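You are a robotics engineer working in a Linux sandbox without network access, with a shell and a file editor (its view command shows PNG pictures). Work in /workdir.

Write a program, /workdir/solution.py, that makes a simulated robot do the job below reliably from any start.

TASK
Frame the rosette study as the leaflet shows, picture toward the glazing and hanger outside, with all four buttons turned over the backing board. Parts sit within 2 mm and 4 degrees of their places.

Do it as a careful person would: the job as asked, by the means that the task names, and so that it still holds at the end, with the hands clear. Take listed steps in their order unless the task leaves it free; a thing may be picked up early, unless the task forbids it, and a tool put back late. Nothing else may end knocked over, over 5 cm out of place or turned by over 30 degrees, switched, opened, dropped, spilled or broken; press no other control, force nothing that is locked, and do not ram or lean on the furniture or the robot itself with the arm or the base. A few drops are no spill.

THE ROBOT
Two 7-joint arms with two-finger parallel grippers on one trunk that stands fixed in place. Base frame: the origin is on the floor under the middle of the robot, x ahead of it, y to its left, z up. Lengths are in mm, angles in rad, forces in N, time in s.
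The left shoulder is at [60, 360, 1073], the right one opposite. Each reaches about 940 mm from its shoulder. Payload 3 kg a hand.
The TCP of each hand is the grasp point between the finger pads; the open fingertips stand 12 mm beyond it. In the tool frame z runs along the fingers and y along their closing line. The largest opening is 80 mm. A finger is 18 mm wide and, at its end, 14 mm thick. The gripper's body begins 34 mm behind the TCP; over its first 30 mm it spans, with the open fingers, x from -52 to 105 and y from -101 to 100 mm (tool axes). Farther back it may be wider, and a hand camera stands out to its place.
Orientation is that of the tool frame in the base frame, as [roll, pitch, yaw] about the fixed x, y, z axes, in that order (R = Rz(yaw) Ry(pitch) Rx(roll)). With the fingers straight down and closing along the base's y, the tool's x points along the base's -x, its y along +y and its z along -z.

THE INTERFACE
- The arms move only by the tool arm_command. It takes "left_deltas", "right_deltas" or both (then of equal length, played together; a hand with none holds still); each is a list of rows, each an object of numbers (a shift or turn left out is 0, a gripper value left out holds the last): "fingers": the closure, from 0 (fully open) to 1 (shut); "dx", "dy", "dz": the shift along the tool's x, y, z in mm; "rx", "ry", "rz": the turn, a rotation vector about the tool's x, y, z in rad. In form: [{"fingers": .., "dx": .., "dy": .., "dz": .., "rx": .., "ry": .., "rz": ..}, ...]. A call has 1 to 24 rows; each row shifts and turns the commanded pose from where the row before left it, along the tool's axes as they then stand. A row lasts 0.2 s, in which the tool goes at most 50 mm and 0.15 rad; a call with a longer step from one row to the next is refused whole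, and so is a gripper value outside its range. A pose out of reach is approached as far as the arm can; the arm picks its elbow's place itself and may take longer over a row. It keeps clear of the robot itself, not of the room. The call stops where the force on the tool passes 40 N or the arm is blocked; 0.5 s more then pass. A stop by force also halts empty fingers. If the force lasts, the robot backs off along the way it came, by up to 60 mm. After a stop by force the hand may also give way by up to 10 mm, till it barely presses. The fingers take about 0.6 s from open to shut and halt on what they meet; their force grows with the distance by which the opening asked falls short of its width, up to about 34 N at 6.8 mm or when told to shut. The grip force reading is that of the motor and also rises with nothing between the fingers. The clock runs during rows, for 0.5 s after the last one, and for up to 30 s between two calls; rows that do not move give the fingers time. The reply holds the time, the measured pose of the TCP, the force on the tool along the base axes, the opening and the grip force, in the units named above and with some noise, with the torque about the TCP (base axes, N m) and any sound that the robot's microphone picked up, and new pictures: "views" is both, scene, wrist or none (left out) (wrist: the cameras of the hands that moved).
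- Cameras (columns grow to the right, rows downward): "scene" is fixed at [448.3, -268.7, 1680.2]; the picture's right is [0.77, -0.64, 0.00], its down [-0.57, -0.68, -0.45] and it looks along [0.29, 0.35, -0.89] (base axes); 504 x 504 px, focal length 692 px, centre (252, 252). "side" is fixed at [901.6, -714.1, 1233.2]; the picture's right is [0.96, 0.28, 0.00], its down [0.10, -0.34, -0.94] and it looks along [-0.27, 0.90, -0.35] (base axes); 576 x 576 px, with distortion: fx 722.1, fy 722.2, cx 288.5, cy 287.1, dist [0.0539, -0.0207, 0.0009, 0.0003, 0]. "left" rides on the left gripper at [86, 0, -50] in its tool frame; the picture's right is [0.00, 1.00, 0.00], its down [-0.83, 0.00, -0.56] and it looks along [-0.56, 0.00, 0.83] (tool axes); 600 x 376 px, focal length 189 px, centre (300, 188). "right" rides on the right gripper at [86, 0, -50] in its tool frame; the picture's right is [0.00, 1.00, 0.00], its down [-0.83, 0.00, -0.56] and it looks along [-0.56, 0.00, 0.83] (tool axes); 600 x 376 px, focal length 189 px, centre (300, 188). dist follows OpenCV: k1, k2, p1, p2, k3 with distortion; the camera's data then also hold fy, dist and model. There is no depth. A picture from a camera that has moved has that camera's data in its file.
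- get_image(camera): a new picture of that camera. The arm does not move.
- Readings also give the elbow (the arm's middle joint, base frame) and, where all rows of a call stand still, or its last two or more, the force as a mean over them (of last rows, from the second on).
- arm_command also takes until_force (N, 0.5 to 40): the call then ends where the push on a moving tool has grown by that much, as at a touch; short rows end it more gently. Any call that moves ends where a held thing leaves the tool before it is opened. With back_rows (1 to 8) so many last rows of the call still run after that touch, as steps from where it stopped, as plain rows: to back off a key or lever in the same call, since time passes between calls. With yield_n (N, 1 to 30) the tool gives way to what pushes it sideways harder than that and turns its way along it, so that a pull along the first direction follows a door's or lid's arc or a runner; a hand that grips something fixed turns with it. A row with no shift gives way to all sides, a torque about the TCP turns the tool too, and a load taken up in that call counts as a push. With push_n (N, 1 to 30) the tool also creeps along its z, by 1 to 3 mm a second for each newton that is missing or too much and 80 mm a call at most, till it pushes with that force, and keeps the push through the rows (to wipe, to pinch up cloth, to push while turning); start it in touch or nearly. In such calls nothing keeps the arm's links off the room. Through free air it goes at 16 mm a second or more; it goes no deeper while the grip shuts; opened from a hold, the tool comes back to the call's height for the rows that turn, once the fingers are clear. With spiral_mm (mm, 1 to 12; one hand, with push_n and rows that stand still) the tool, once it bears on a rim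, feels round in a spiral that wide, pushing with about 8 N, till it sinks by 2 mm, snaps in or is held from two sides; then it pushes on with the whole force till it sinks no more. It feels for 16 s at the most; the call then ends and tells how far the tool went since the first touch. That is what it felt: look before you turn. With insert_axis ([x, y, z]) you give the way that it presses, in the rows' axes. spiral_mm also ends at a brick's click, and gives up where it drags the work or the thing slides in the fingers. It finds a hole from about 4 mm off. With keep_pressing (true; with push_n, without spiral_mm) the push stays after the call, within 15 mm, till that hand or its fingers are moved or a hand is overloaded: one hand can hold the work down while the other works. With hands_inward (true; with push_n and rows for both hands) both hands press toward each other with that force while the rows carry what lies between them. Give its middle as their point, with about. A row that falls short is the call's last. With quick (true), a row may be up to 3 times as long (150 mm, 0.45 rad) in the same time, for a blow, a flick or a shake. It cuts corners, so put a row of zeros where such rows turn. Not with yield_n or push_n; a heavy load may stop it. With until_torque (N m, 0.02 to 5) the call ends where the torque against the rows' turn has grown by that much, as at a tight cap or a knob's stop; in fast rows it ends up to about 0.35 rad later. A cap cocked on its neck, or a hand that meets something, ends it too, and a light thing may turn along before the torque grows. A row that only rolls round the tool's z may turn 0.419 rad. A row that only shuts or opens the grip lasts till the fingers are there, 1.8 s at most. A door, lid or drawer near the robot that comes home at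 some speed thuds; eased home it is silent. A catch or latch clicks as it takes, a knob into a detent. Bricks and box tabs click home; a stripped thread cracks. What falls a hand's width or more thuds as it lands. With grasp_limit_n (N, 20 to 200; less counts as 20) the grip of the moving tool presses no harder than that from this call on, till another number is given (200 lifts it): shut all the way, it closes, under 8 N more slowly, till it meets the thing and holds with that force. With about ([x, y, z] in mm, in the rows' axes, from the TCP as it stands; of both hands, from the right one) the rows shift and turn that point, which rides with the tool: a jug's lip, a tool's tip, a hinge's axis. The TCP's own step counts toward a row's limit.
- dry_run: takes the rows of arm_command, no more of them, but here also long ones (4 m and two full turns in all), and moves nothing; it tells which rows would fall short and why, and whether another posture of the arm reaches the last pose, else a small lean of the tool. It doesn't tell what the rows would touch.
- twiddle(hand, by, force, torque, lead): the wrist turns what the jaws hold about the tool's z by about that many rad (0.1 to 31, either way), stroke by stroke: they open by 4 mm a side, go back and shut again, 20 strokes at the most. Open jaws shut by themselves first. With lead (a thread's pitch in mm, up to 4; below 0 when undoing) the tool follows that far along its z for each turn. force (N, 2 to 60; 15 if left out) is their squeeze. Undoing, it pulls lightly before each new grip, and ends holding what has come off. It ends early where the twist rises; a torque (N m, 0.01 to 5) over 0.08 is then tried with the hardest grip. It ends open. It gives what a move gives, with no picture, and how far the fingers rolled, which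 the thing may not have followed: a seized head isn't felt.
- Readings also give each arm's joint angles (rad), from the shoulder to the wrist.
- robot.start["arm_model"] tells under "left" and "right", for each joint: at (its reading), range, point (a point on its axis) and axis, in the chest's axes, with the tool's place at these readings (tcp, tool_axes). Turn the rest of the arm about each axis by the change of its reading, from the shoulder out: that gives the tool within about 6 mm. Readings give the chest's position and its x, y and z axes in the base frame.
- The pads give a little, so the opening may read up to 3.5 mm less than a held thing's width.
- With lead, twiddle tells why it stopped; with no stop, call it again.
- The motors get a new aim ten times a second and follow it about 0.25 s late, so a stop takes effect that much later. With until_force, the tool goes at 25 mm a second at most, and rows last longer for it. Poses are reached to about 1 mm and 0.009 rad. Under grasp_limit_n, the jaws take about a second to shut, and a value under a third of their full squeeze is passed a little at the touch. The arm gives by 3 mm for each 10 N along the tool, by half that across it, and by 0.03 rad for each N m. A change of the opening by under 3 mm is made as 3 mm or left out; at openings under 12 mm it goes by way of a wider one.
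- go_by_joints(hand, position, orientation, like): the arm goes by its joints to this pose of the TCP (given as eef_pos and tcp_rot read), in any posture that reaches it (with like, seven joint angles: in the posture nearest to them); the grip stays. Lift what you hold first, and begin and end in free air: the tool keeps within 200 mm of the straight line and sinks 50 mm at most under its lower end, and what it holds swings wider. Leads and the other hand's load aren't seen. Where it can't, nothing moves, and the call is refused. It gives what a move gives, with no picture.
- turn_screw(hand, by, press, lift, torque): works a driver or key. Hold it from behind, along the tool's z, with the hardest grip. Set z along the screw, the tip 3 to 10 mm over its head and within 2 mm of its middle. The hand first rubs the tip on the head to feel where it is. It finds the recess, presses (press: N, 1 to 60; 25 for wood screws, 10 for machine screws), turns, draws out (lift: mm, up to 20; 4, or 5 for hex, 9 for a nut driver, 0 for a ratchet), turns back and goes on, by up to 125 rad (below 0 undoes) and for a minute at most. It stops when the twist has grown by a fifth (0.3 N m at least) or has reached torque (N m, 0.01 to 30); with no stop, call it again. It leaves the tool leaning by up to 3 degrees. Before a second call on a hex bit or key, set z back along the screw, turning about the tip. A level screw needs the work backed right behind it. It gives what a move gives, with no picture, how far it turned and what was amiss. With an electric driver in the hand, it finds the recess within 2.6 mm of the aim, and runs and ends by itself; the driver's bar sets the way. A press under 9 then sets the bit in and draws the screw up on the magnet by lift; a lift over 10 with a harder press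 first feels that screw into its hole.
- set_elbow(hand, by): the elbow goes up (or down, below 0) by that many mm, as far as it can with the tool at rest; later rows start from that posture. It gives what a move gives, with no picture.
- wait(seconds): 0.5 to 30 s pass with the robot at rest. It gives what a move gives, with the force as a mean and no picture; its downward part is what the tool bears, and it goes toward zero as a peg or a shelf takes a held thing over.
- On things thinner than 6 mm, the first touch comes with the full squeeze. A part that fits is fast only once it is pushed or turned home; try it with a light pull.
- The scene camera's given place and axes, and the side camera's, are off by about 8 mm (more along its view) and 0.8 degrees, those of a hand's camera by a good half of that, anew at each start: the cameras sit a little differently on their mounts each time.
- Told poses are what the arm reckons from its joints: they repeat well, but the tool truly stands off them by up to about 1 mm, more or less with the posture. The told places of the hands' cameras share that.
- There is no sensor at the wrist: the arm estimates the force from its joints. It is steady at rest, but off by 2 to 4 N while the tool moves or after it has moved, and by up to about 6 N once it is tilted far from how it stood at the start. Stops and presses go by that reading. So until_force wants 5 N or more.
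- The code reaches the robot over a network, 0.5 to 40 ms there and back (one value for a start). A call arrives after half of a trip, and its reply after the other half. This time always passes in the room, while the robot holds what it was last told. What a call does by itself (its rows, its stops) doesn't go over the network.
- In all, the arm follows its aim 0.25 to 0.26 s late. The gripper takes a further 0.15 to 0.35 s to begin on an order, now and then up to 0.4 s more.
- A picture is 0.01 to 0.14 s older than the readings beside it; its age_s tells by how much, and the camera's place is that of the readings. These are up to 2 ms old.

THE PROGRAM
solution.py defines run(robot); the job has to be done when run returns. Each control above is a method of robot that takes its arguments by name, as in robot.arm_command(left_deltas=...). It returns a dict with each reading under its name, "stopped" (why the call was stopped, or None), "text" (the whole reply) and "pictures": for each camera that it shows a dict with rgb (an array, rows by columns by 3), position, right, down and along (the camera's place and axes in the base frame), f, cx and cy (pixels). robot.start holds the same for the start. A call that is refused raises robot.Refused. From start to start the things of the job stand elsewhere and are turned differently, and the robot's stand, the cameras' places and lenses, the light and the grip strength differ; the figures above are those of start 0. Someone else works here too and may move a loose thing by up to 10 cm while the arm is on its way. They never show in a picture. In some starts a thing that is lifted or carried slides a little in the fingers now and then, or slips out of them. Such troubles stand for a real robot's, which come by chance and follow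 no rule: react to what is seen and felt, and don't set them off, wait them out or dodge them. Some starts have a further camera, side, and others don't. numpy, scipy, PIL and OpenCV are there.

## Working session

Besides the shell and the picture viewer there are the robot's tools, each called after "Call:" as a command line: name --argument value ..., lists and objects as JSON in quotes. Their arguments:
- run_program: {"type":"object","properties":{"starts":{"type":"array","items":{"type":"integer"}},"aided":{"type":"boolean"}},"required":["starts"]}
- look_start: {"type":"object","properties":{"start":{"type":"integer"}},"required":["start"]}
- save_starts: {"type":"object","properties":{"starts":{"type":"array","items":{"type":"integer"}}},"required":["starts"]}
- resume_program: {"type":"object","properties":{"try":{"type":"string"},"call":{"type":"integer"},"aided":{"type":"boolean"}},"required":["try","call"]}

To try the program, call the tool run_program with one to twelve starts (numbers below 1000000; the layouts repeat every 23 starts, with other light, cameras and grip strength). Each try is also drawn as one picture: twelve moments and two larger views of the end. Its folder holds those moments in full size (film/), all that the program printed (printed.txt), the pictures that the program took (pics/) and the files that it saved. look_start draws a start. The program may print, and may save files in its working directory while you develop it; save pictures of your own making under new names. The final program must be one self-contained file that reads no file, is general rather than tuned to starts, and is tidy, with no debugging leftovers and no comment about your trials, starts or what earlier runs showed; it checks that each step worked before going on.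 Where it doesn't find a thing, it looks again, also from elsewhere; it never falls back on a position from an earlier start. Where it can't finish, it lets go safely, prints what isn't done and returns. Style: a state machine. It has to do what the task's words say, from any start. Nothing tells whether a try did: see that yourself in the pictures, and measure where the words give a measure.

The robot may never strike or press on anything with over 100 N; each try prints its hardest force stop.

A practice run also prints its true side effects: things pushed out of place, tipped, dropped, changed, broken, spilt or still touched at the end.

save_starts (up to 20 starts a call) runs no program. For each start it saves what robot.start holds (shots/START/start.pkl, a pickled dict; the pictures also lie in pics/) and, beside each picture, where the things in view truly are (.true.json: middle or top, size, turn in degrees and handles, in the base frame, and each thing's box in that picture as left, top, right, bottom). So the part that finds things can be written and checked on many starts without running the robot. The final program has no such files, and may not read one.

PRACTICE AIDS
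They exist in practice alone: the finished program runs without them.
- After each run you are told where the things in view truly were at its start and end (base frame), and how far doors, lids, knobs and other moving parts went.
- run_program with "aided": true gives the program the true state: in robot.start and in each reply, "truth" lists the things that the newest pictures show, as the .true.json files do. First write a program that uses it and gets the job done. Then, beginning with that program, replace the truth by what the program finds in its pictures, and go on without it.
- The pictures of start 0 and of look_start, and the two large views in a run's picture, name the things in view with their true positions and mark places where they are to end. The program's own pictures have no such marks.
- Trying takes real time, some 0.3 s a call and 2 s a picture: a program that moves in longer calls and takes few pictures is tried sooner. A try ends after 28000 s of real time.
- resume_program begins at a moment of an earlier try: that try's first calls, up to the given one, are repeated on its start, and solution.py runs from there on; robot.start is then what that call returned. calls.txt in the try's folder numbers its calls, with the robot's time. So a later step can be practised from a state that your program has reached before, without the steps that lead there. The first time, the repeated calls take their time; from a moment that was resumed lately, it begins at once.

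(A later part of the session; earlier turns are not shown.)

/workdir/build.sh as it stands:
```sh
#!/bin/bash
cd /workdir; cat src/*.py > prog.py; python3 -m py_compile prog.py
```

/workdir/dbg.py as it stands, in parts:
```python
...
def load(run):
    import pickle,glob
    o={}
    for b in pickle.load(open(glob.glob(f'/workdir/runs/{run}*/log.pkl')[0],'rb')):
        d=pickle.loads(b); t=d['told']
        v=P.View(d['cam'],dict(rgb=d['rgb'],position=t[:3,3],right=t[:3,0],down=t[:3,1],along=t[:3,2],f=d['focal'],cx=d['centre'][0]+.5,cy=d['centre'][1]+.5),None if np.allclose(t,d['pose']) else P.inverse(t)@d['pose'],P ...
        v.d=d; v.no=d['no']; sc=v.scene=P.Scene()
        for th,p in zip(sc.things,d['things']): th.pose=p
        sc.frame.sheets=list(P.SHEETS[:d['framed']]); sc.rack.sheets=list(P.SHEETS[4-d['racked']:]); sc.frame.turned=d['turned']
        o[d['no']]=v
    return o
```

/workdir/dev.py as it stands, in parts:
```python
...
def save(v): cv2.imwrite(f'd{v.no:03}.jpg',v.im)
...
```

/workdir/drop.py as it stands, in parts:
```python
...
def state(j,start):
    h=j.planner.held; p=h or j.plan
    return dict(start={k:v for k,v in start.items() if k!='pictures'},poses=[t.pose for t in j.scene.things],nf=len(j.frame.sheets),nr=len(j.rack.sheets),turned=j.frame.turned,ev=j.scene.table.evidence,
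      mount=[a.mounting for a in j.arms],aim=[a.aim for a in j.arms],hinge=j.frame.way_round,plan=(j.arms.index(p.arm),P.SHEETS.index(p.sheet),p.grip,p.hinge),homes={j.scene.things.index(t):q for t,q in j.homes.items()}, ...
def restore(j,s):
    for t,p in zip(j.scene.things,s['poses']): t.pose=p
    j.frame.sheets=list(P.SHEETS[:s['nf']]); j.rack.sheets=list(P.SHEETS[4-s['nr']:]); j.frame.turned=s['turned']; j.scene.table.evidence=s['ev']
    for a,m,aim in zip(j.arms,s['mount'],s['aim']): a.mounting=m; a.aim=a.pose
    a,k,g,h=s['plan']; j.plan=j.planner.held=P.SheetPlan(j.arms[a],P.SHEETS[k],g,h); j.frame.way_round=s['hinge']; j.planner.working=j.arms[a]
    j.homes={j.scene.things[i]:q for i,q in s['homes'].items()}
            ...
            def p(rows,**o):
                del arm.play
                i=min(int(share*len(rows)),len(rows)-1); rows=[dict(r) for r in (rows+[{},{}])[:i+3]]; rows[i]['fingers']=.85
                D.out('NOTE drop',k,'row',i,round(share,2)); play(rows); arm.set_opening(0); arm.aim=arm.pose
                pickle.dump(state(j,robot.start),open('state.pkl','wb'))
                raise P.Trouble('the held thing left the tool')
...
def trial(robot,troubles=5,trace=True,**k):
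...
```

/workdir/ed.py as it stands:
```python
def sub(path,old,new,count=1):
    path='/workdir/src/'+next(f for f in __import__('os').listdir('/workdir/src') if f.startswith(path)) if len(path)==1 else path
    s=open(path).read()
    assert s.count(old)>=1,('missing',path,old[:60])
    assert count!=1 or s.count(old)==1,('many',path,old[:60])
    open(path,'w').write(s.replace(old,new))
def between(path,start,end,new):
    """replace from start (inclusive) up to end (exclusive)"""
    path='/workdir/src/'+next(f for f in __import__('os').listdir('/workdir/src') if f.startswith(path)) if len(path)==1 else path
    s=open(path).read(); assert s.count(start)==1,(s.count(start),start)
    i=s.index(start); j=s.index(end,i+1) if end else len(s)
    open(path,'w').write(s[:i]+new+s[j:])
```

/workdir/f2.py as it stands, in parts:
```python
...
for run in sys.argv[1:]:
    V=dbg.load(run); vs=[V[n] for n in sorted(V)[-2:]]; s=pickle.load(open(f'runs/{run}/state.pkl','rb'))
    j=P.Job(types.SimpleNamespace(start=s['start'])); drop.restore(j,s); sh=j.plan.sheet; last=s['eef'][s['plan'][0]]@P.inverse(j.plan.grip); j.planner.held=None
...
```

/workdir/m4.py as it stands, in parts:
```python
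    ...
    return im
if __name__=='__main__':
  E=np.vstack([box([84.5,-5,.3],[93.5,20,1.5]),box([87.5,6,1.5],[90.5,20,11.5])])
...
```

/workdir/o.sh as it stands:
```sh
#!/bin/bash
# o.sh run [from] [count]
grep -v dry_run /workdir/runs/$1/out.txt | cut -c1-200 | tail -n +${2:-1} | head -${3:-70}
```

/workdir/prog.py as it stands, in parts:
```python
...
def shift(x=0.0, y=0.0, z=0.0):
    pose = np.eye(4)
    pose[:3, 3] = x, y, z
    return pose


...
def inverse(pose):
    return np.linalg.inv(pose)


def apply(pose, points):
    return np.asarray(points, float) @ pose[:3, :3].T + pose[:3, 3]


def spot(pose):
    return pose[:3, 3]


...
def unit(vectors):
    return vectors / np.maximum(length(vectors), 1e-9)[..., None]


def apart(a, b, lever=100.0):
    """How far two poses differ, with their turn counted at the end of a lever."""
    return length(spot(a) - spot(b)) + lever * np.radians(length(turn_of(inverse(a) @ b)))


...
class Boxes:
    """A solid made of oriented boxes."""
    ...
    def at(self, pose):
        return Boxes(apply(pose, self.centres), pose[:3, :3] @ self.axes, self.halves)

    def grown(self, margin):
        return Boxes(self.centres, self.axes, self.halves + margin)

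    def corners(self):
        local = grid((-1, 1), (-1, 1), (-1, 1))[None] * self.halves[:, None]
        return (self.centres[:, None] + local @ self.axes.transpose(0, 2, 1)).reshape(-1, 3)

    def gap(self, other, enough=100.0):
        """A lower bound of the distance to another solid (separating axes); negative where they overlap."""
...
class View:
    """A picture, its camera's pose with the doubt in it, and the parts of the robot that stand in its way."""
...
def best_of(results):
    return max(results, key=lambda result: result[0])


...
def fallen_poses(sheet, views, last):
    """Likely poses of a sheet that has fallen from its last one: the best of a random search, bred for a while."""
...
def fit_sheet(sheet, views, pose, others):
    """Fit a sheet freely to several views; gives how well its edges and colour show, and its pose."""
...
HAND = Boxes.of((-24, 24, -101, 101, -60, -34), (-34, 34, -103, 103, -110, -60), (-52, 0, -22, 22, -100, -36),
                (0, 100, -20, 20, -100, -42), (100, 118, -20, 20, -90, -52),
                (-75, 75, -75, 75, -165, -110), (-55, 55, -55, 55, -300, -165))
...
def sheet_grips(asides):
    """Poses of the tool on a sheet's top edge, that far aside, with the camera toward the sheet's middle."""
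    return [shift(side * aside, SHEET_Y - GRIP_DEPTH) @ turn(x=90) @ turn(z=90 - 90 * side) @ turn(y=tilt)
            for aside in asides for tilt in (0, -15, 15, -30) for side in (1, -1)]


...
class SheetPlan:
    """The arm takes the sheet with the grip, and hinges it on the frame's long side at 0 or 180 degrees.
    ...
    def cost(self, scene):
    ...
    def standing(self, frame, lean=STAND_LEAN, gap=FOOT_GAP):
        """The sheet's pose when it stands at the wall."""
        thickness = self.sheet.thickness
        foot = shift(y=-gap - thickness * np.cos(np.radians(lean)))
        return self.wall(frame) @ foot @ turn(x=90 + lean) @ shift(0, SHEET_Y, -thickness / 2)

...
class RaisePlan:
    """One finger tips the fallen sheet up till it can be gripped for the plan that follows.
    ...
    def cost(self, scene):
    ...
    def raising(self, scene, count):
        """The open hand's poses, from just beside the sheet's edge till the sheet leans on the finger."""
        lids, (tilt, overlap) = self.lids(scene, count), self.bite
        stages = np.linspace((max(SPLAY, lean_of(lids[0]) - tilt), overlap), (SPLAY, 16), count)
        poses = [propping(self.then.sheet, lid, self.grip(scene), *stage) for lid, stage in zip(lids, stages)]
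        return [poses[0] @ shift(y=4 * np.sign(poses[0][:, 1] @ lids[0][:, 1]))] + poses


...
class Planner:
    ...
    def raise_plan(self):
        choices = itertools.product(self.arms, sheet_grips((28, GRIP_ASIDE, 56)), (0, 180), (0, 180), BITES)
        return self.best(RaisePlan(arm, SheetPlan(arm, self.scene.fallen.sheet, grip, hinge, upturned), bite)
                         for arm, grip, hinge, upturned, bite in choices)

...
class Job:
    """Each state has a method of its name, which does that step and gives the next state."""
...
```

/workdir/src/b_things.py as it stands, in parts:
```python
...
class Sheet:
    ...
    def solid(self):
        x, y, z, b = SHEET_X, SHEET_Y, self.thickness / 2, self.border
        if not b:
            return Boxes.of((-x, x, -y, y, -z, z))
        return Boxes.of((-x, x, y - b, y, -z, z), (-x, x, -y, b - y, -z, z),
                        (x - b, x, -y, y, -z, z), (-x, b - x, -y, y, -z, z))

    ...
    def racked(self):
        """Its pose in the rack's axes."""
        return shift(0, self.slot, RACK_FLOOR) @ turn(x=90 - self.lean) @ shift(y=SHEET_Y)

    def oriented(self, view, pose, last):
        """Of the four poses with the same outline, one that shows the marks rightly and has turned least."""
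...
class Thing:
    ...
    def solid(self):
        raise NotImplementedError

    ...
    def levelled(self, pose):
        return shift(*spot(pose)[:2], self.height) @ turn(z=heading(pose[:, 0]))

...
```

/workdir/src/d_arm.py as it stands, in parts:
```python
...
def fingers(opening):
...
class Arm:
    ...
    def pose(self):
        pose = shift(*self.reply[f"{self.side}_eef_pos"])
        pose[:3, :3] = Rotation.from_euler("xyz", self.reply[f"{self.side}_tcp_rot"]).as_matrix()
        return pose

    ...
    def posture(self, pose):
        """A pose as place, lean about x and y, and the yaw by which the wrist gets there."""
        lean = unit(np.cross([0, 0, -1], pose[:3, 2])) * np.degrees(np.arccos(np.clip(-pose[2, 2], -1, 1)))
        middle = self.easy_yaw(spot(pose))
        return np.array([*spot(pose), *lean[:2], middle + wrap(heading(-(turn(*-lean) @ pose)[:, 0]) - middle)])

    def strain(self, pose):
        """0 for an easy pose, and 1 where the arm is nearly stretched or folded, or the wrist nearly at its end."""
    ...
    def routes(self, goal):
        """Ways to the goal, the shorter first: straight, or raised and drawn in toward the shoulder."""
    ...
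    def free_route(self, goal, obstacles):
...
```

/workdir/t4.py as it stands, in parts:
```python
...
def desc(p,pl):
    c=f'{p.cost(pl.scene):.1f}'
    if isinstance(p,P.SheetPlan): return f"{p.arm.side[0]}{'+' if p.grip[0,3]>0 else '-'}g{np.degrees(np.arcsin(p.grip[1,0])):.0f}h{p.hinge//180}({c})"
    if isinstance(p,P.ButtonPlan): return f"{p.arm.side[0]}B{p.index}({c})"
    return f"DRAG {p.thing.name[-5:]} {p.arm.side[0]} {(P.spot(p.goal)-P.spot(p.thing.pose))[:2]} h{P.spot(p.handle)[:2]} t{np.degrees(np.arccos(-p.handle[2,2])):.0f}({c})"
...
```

View /workdir/v/a.jpg

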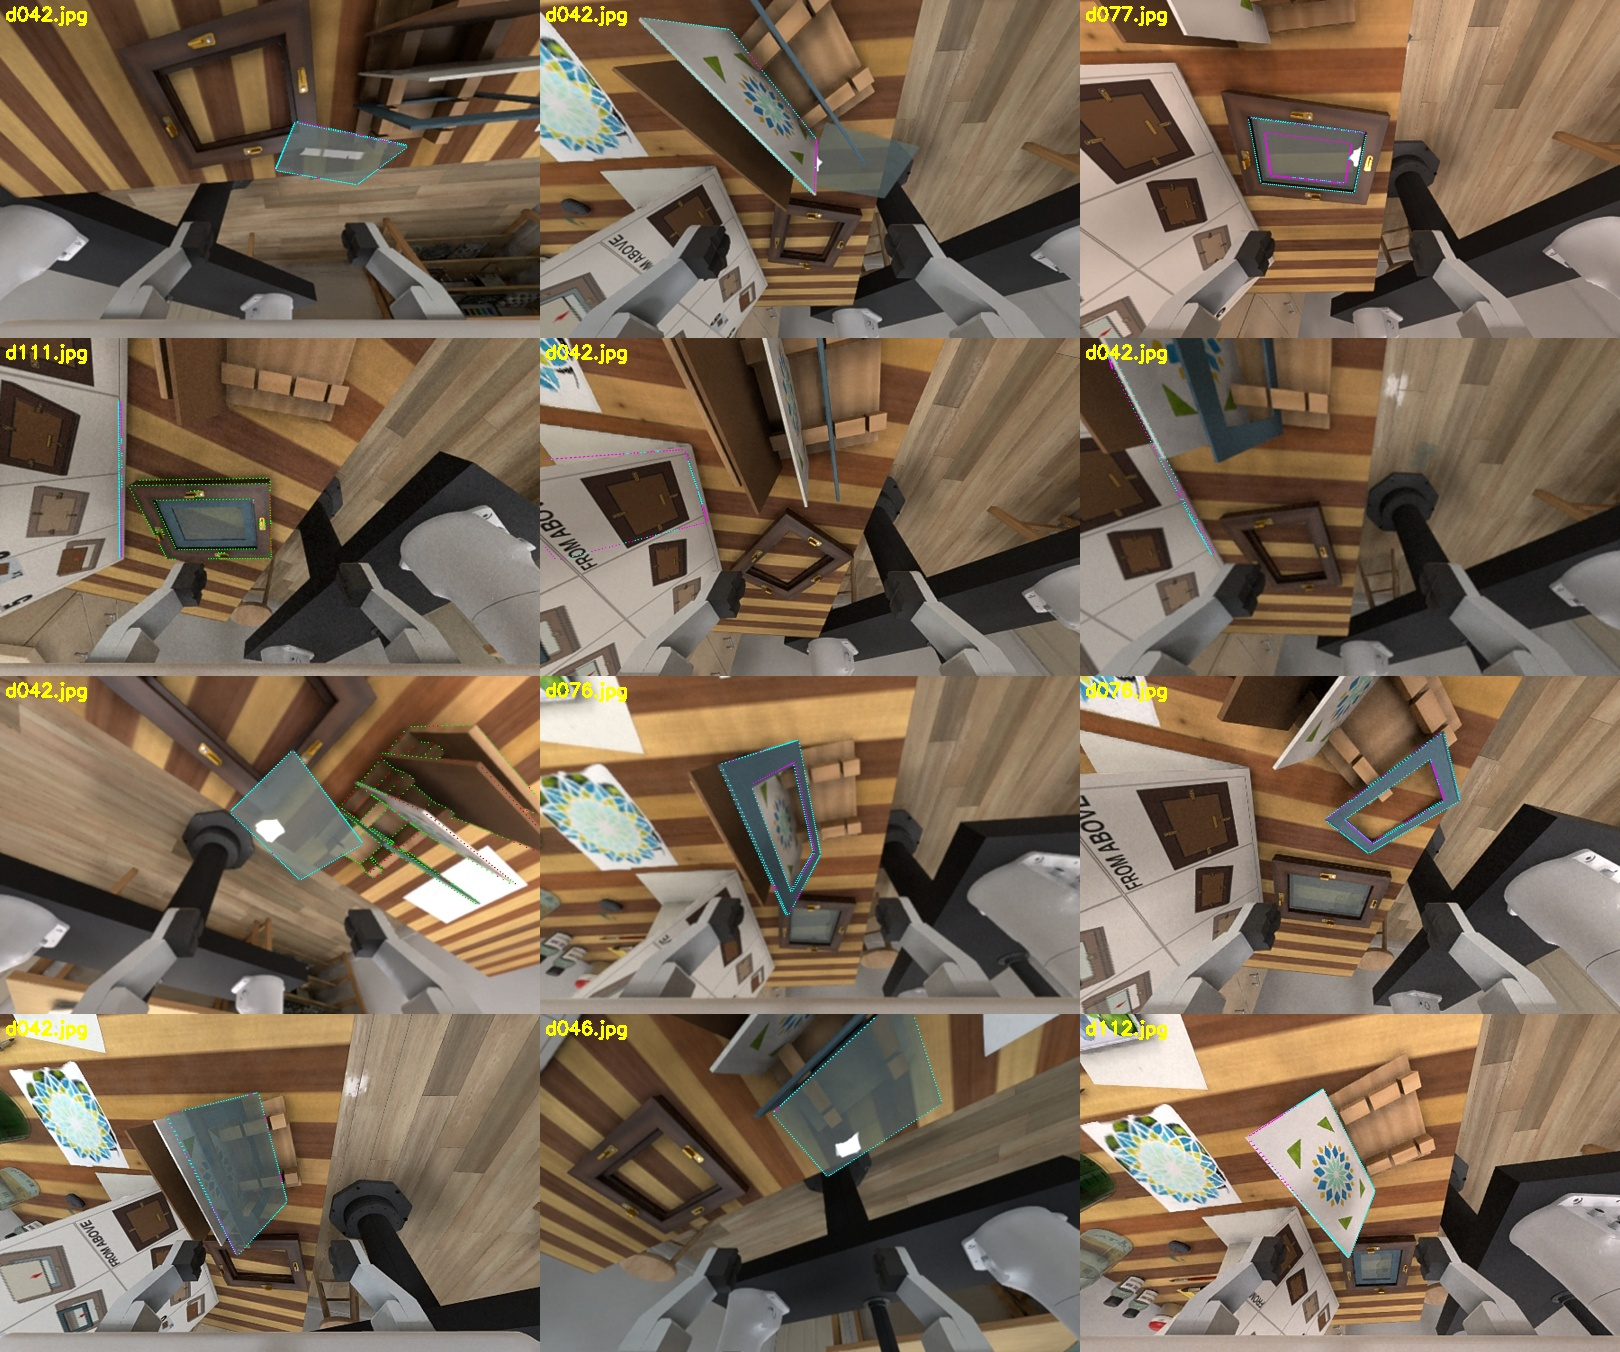

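```bash
cd /workdir && cat > c1.py <<'E'
"""offline: which carry route is taken for each layout and sheet, and how far the sheet stays from the table's edge"""
import pickle,sys,types,glob
from dbg import *
import drop
np.set_printoptions(precision=0,suppress=True,linewidth=170)
for f in sorted(sum((glob.glob(f'runs/{a}*/state.pkl') for a in sys.argv[1:]),[])):
    s=pickle.load(open(f,'rb')); j=P.Job(types.SimpleNamespace(start=s['start'])); drop.restore(j,s); p=j.plan; arm=p.arm
    arm.reply=dict(arm.reply); arm.reply[arm.side+'_opening']=2
    arm.aim=j.rack.pose@p.sheet.racked()@P.shift(y=55)@p.grip; arm.load=p.sheet.solid().at(P.inverse(p.grip)); arm.reaches=lambda r:True
    r=arm.free_route(p.standing(j.frame)@P.shift(y=50)@p.grip,j.scene.solid()+P.TABLE)
    sh=[q@P.inverse(p.grip) for q in r]; L=P.inverse(j.scene.leaflet.pose)
    y=np.array([P.apply(L,P.spot(q))[1] for q in sh]); z=np.array([p.sheet.solid().at(q).corners()[:,2].min()-760 for q in sh])
    pts=j.scene.table.points; loc=P.apply(L,pts); ev=j.scene.table.evidence.ravel(); m=(abs(loc[:,0]-100)<300)&(loc[:,1]<0)&(loc[:,1]>-500)
    edge=max(range(-450,-100,5),key=lambda e:(np.sign(ev[m])*np.sign(loc[m,1]-e)).sum())
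    print(f[5:-10],p.sheet.name[-5:],'edge',edge,'in',(y-edge)[::2],'foot z',z[::2])
E
python3 c1.py 024 016; ./o.sh 024_start10 1 300 | sed -n '/TIP_UP/,$p' | head -8
```

```text
016_start14 mount edge -275 in [126. 126. 127. 130. 132. 132. 131. 128. 128. 128.] foot z [ 97. 166. 195. 187. 183. 185. 193. 206. 131.  56.]
016_start15 board edge -280 in [152. 151. 151. 151. 150. 149. 146. 142. 139.] foot z [95. 84. 76. 70. 69. 72. 81. 93. 81.]
016_start17 board edge -270 in [196. 183. 170. 157.] foot z [61. 59. 58. 59.]
016_start18 mount edge -275 in [103.  77.  86.  94. 133.] foot z [63. 62. 63. 66. 62.]
016_start20 mount edge -270 in [114.  73.  77.  80.  83.  84.  83.  81.  77.  72.  65.  57.  75. 121.] foot z [ 89. 141. 131. 122. 113. 106. 103. 103. 107. 114. 126. 139. 116.  56.]
016_start21 mount edge -270 in [108. 101. 108. 115. 121. 137.] foot z [63. 58. 52. 54. 62. 62.]
016_start22 board edge -265 in [201. 168. 135. 102.] foot z [61. 59. 59. 61.]
016_start23  pane edge -275 in [ 82.  78.  88.  97. 106. 113. 119. 123. 138.] foot z [76. 83. 73. 68. 67. 71. 80. 94. 68.]
016_start24 mount edge -270 in [116. 108. 115. 121. 140.] foot z [63. 62. 62. 65. 62.]
016_start28  pane edge -285 in [ 70.  42.  51.  60.  68.  75.  80. 116.] foot z [63. 59. 53. 49. 50. 54. 63. 61.]
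016_start29 mount edge -270 in [119. 119. 123. 130. 136. 139. 140. 137. 132. 125. 116. 116. 116.] foot z [ 97. 166. 198. 191. 186. 182. 180. 182. 187. 195. 206. 131.  56.]
024_start1  pane edge -270 in [ 78.  78.  95. 113. 137.] foot z [63. 62. 62. 66. 61.]
024_start10 mount edge -270 in [130. 130. 135. 144. 152. 157. 160. 161. 158. 153. 146. 137. 127. 121. 121.] foot z [ 97. 166. 199. 195. 190. 185. 181. 178. 178. 179. 184. 191. 201. 169.  94.]
024_start11 mount edge -275 in [138. 142. 145. 147. 146.] foot z [57. 49. 46. 48. 56.]
024_start13  pane edge -265 in [ 79.  79.  84.  94. 103. 111. 117. 122. 126. 126. 126.] foot z [ 97. 165. 193. 184. 179. 178. 182. 191. 204. 129.  54.]
024_start16  pane edge -265 in [52. 26. 39. 52. 65. 96.] foot z [63. 62. 61. 63. 66. 61.]
024_start19 study edge -265 in [150. 150. 158. 164. 168. 170. 168. 164. 157. 148. 137. 125. 119. 119.] foot z [ 90. 143. 140. 135. 130. 126. 123. 122. 123. 127. 134. 143. 119.  59.]
024_start2  pane edge -270 in [ 98.  98. 104. 114. 122. 128. 131. 131. 129. 126. 121. 118. 118.] foot z [ 97. 165. 196. 191. 186. 182. 180. 180. 183. 189. 199. 167.  92.]
024_start3 mount edge -265 in [ 99.  71.  73.  74.  74.  73.  70. 113.] foot z [77. 85. 76. 72. 74. 82. 96. 70.]
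024_start5 study edge -285 in [139. 105. 103. 101.  98.  94.  87. 154.] foot z [63. 59. 52. 49. 51. 57. 68. 59.]
024_start6  pane edge -270 in [ 77.  77.  83.  95. 106. 114. 120. 123. 124. 123. 120. 118. 118.] foot z [ 97. 165. 196. 191. 186. 182. 180. 180. 183. 190. 199. 167.  92.]
024_start7  pane edge -270 in [ 49.  26.  43.  60.  77. 147.] foot z [63. 61. 61. 63. 68. 54.]
024_start9  pane edge -265 in [ 43.  23.  41.  59. 102.] foot z [63. 62. 63. 66. 61.]
[ 76   121] TIP_UP window mount right u-28 g0 h0 up0 bite(30, 20)
[ 81   138]   touch short -0.0 False [0.4, -0.1, -1.0]
[ 92   145] NOTE tr [0,0,81] y0 t112 f[55,106] | [0,0,81] y0 t112 f[59,106] | [0,0,81] y0 t112 f[61,105] | [-1,2,82] y0 t110 f[63,104] | [-1,5,83] y0 t107 f[66,103] | [0,8,84] y0 t104 f[70,103]
[ 93   145] NOTE fallen 0.47 [ 479.7 -585.2  856.8] yaw 98 tilt 74 true [480.0, -589.0, 844.0] yaw -83.0 tilt 104 z [792.0, 895.0]
[ 96   151] PRINT tip_up: the fingers shut to 0.0 mm, which isn't the window mount
[ 96   151] RECOVER 
[ 98   154] SEEK 
[103   157] NOTE fallen 0.72 [ 487.2 -587.8  840.7] yaw -83 tilt 67 true [487.0, -589.0, 841.0] yaw -83.0 tilt 113 z [792.0, 891.0]
```

```bash
cd /workdir && python3 - <<'E'
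from ed import *
between('d','    def routes(self','        for points in corners:','''    def routes(self, goal):
        """Ways to the goal, the lower first: straight or raised, turning on the way or last, or drawn inward."""
        start, end = self.posture(self.aim), self.posture(goal)
        corners = [[start, end]]
        detours = itertools.product((0, 20, 45, 90, 150, 230), (0, 70, 160))
        for lift, back in sorted(detours, key=lambda detour: detour[0] + 1.5 * detour[1]):
            vias = np.array([start, end])
            vias[:, :2] += back * unit(self.shoulder[:2] - vias[:, :2])
            vias[:, 2] = max(vias[:, 2].max(), vias[:, 2].min() + lift)
            corners += [[start, *vias, end], [start, vias[0], np.r_[vias[1, :3], start[3:]], vias[1], end]]
''')
E
./build.sh; python3 c1.py 024 016 | cut -c1-170
cat > f3.py <<'E'
"""offline: why is there no raise plan"""
import pickle,sys,types,glob,re,collections,itertools
from dbg import *
import drop,dev
np.set_printoptions(precision=0,suppress=True,linewidth=170)
def load(run):
    s=pickle.load(open(f'runs/{run}/state.pkl','rb')); j=P.Job(types.SimpleNamespace(start=s['start'])); drop.restore(j,s); p=j.plan
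    j.planner.held=None; j.fallen.sheet=p.sheet; last=j.fallen.levelled(s['eef'][j.arms.index(p.arm)]@P.inverse(p.grip)); vs=[]
    for b in pickle.load(open(f'runs/{run}/log.pkl','rb')):
        d=pickle.loads(b)
        if d['no']>s['n'] and d['cam']==p.arm.side:
            t=d['told']; v=P.View(d['cam'],dict(rgb=d['rgb'],position=t[:3,3],right=t[:3,0],down=t[:3,1],along=t[:3,2],f=d['focal'],cx=d['centre'][0]+.5,cy=d['centre'][1]+.5),p.arm.mounting,P.Boxes(**d['blockers'])); v.truth=d['truth']
            if vs and P.apart(vs[-1].pose,v.pose)<10: vs[-1]=v
            else: vs.append(v)
    return j,vs,last
if __name__=='__main__':
  for run in sys.argv[1:]:
    j,vs,last=load(run); sc=j.scene; sh=j.fallen.sheet
    try: pose=np.load(f'drops/{run}.npy')
    except OSError:
        pose=P.best_of(P.fit_sheet(sh,vs[:2],q,sc.solid().grown(-1)) for q in P.fallen_poses(sh,vs[:2],last))[1]; pose=sh.oriented(vs[0],pose,last); np.save(f'drops/{run}.npy',pose)
    j.fallen.pose=pose; p=j.planner.raise_plan(); print(run,dev.desc(p),p and round(p.cost(sc),1))
    if not p:
        R=[]
        for arm,g,up,b in itertools.product(j.arms,P.sheet_grips((28,42,56)),(0,180),P.BITES):
            q=P.RaisePlan(arm,P.SheetPlan(arm,sh,g,0,up),b); ps=q.raising(sc,4); st=[arm.strain(x) for x in [ps[0]@P.shift(z=-50)]+ps[1:]]
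            gs=[[part.at(x).gap(sc.solid(sc.fallen)+P.TABLE,9) for x in ps] for part in(P.HAND.grown(6),P.fingers(80))]
            R.append((max(0,max(st)-1)*30+max(0,-np.min(gs)),dev.desc(q),np.array(st)*100,np.array(gs[0]),np.array(gs[1])))
        for r in sorted(R,key=lambda r:r[0])[:2]: print('   ',*r[1:])
E
python3 f3.py 024_start{1,9,10,11,13,16,19} 016_start{14,15,17,18,20,21,22,23,24,28,29}
```

```text
016_start14 mount edge -275 in [126. 121. 112. 102. 110. 116. 121. 125. 127. 128. 128.] foot z [102. 141. 141. 141. 130. 124. 123. 128. 139. 116.  56.]
016_start15 board edge -280 in [152. 132. 112.  92.  72.  81.  92. 102. 113. 122. 130. 137. 139.] foot z [75. 75. 75. 75. 75. 64. 56. 50. 49. 52. 61. 73. 61.]
016_start17 board edge -270 in [196. 183. 170. 157.] foot z [61. 59. 58. 59.]
016_start18 mount edge -275 in [133. 138. 148. 158. 168. 168.] foot z [102. 141. 141. 143. 146.  86.]
016_start20 mount edge -270 in [135. 130. 125. 120. 126. 131. 136. 139. 141. 140. 139. 135. 130. 124. 121.] foot z [96. 96. 96. 96. 86. 77. 68. 61. 58. 58. 62. 69. 81. 94
016_start21 mount edge -270 in [118. 112. 107. 102. 114. 127. 139. 151.] foot z [63. 63. 63. 63. 54. 52. 57. 68.]
016_start22 board edge -265 in [201. 168. 135. 102.] foot z [61. 59. 59. 61.]
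016_start23  pane edge -275 in [ 91.  92.  94.  95. 105. 115. 124. 132. 139. 144. 146.] foot z [69. 69. 69. 69. 58. 50. 46. 48. 55. 67. 54.]
016_start24 mount edge -270 in [127. 129. 131. 133. 144. 156.] foot z [63. 63. 63. 63. 62. 68.]
016_start28  pane edge -285 in [102. 106. 116. 125. 134. 141. 147. 149. 149.] foot z [101. 135. 129. 125. 126. 130. 139. 114.  54.]
016_start29 mount edge -270 in [119. 118. 117. 116. 121. 128. 134. 138. 138. 136. 132. 125. 116. 116.] foot z [102. 141. 141. 141. 138. 131. 126. 122. 120. 122. 127. 135.
024_start1  pane edge -270 in [ 87.  98. 120. 142. 152. 152.] foot z [101. 138. 138. 142. 114.  54.]
024_start10 mount edge -270 in [130. 130. 132. 133. 138. 147. 154. 159. 162. 162. 160. 155. 147. 138. 127. 121. 121.] foot z [102. 141. 141. 141. 139. 135. 130. 125. 121.
024_start11 mount edge -275 in [138. 142. 145. 147. 146.] foot z [57. 49. 46. 48. 56.]
024_start13  pane edge -265 in [ 79.  82.  87.  92.  99. 106. 113. 118. 122. 125. 126. 126.] foot z [101. 139. 139. 139. 133. 124. 119. 118. 122. 131. 144.  84.]
024_start16  pane edge -265 in [ 85.  90.  99. 108. 117. 121. 121.] foot z [101. 138. 137. 139. 142. 114.  54.]
024_start19 study edge -265 in [150. 150. 158. 164. 168. 170. 168. 164. 157. 148. 137. 125. 119. 119.] foot z [ 90. 143. 140. 135. 130. 126. 123. 122. 123. 127. 134. 143.
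024_start2  pane edge -270 in [ 98. 104. 117. 131. 144. 150. 154. 156. 155. 152. 146. 138. 128. 118. 118.] foot z [101. 139. 139. 139. 139. 134. 128. 124. 120. 119. 121. 
024_start3 mount edge -265 in [128. 113.  98.  95. 105. 114. 123. 129. 134.] foot z [71. 71. 71. 65. 56. 52. 54. 62. 76.]
024_start5 study edge -285 in [173. 153. 134. 114.  95. 107. 119. 131. 142. 151. 154.] foot z [63. 63. 63. 63. 63. 55. 50. 49. 53. 62. 59.]
024_start6  pane edge -270 in [ 77.  84.  98. 111. 123. 130. 136. 139. 141. 139. 136. 130. 122. 118. 118.] foot z [101. 139. 139. 139. 136. 131. 126. 122. 120. 120. 123. 
024_start7  pane edge -270 in [ 81.  91. 100. 110. 120. 134. 147.] foot z [63. 63. 63. 63. 63. 61. 68.]
024_start9  pane edge -265 in [ 72.  81.  99. 118. 136. 136.] foot z [101. 138. 139. 141. 144.  84.]
024_start1 glazing pane left u-56 g-15 h180 up0 bite(25, 12) 4.7
024_start9 glazing pane left u28 g0 h0 up180 bite(25, 12) 2.5
024_start10 window mount right u-28 g0 h0 up0 bite(30, 20) 0.6
024_start11 NoneType None
    window mount right u-56 g-15 h0 up180 bite(3, -0.5) [51. 72. 90. 98. 99.] [9. 9. 9. 9. 9.] [-1. -1.  9.  9.  9.]
    window mount right u-56 g0 h0 up180 bite(3, -0.5) [38. 61. 77. 84. 85.] [9 9 9 9 9] [-1. -1.  7.  9.  9.]
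024_start13 glazing pane right u-28 g-15 h0 up0 bite(25, 12) 1.3
024_start16 NoneType None
    glazing pane left u56 g-15 h0 up180 bite(30, 20) [80. 86. 80. 71. 59.] [7. 7. 7. 9. 9.] [ 6.  8.  9.  2. -8.]
    glazing pane left u56 g-15 h0 up180 bite(25, 12) [72. 79. 75. 68. 59.] [3. 3. 5. 9. 9.] [ 9.  9.  9.  2. -8.]
024_start19 NoneType None
    rosette study right u56 g0 h0 up0 bite(30, 20) [0. 0. 1. 2. 4.] [9 9 9 9 9] [  8.   4.  -1.  -5. -10.]
    rosette study right u56 g0 h0 up0 bite(25, 12) [0. 0. 1. 2. 4.] [9 9 9 9 9] [  9.   5.  -1.  -5. -10.]
016_start14 window mount right u28 g0 h180 up180 bite(20, 7) 2.4
016_start15 backing board left u-28 g0 h0 up0 bite(25, 12) 1.6
016_start17 backing board left u-28 g15 h180 up0 bite(10, 3) 2.9
016_start18 window mount right u28 g15 h0 up180 bite(25, 12) 2.2
016_start20 window mount right u28 g0 h180 up0 bite(25, 12) 2.7
016_start21 window mount left u56 g0 h0 up180 bite(25, 12) 2.3
016_start22 backing board left u-42 g0 h180 up0 bite(20, 7) 2.6
016_start23 glazing pane left u-28 g0 h0 up0 bite(20, 7) 2.1
016_start24 window mount left u42 g0 h0 up180 bite(20, 7) 2.2
016_start28 glazing pane right u28 g0 h180 up180 bite(25, 12) 2.2
016_start29 window mount right u28 g0 h180 up0 bite(30, 20) 3.7
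```

```bash
cd /workdir && ./o.sh 024_start16 1 300 | sed -n '/TIP_UP/,$p' | grep -v -e 'NOTE tr' -e SEEK -e RECOVER | head -24 | cut -c1-150
```

```text
[ 96   151] TIP_UP glazing pane left u28 g0 h0 up180 bite(30, 20)
[101   167]   touch short 1.4 False [-0.5, 0.1, -0.5]
[113   175] NOTE fallen 0.68 [ 491.5 -134.   822.9] yaw -80 tilt 40 true [494.0, -129.0, 826.0] yaw -82.0 tilt 140 z [791.0, 861.0]
[117   181] CARRY 
[120   184]   see frame 0.90 moved 1.0 err [ 0.3 -0.4 -0.  -0.6]
[120   184] STAND 
[124   191]   touch short 10.1 True [1.7, 1.0, 2.1]
[128   195]   see frame 0.83 moved 0.5 err [ 0.5 -0.4 -0.  -0.4]
[128   195]   sheet 0.54 at [492.4 162.  809.5] true [494.0, 166.0, 810.0] yaw -86.0 tilt 50 z [760.0, 861.0]
[128   195]   leaning [ 2.2 -2.3  4.9]
[135   203]   touch short 0.6 False [2.8, 0.9, 4.1]
[139   206]   see frame 0.83 moved 10.6 err [ 0.8 -0.2 -0.1  0.1]
[139   206]   sheet 0.60 at [487.6 158.9 810.1] true [489.0, 162.0, 809.0] yaw -90.0 tilt 48 z [760.0, 858.0]
[139   206]   leaning [ 1.9 -3.8  5. ]
[146   215]   touch short 3.0 True [1.8, 0.9, 2.7]
[150   219]   see frame 0.81 moved 9.3 err [-0.1 -0.2 -0.  -0.4]
[150   219]   sheet 0.64 at [481.8 155.8 809.7] true [484.0, 159.0, 809.0] yaw -92.0 tilt 48 z [760.0, 857.0]
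[150   219]   leaning [ 1.8 -3.8  4.9]
[156   226]   trim left [-0.1  0.4 -0.8  0.6  0.1 -0.2]
[157   227]   touch short 2.2 False [2.7, 1.7, 3.4]
[161   230]   see frame 0.84 moved 12.3 err [ 0.4 -0.8 -0.  -0.1]
[161   230]   sheet 0.41 at [473.5 151.9 804. ] true [478.0, 152.0, 809.0] yaw -95.0 tilt 49 z [760.0, 859.0]
[161   230]   leaning [-0.8 -2.  -0. ]
[161   230] LOWER 
```

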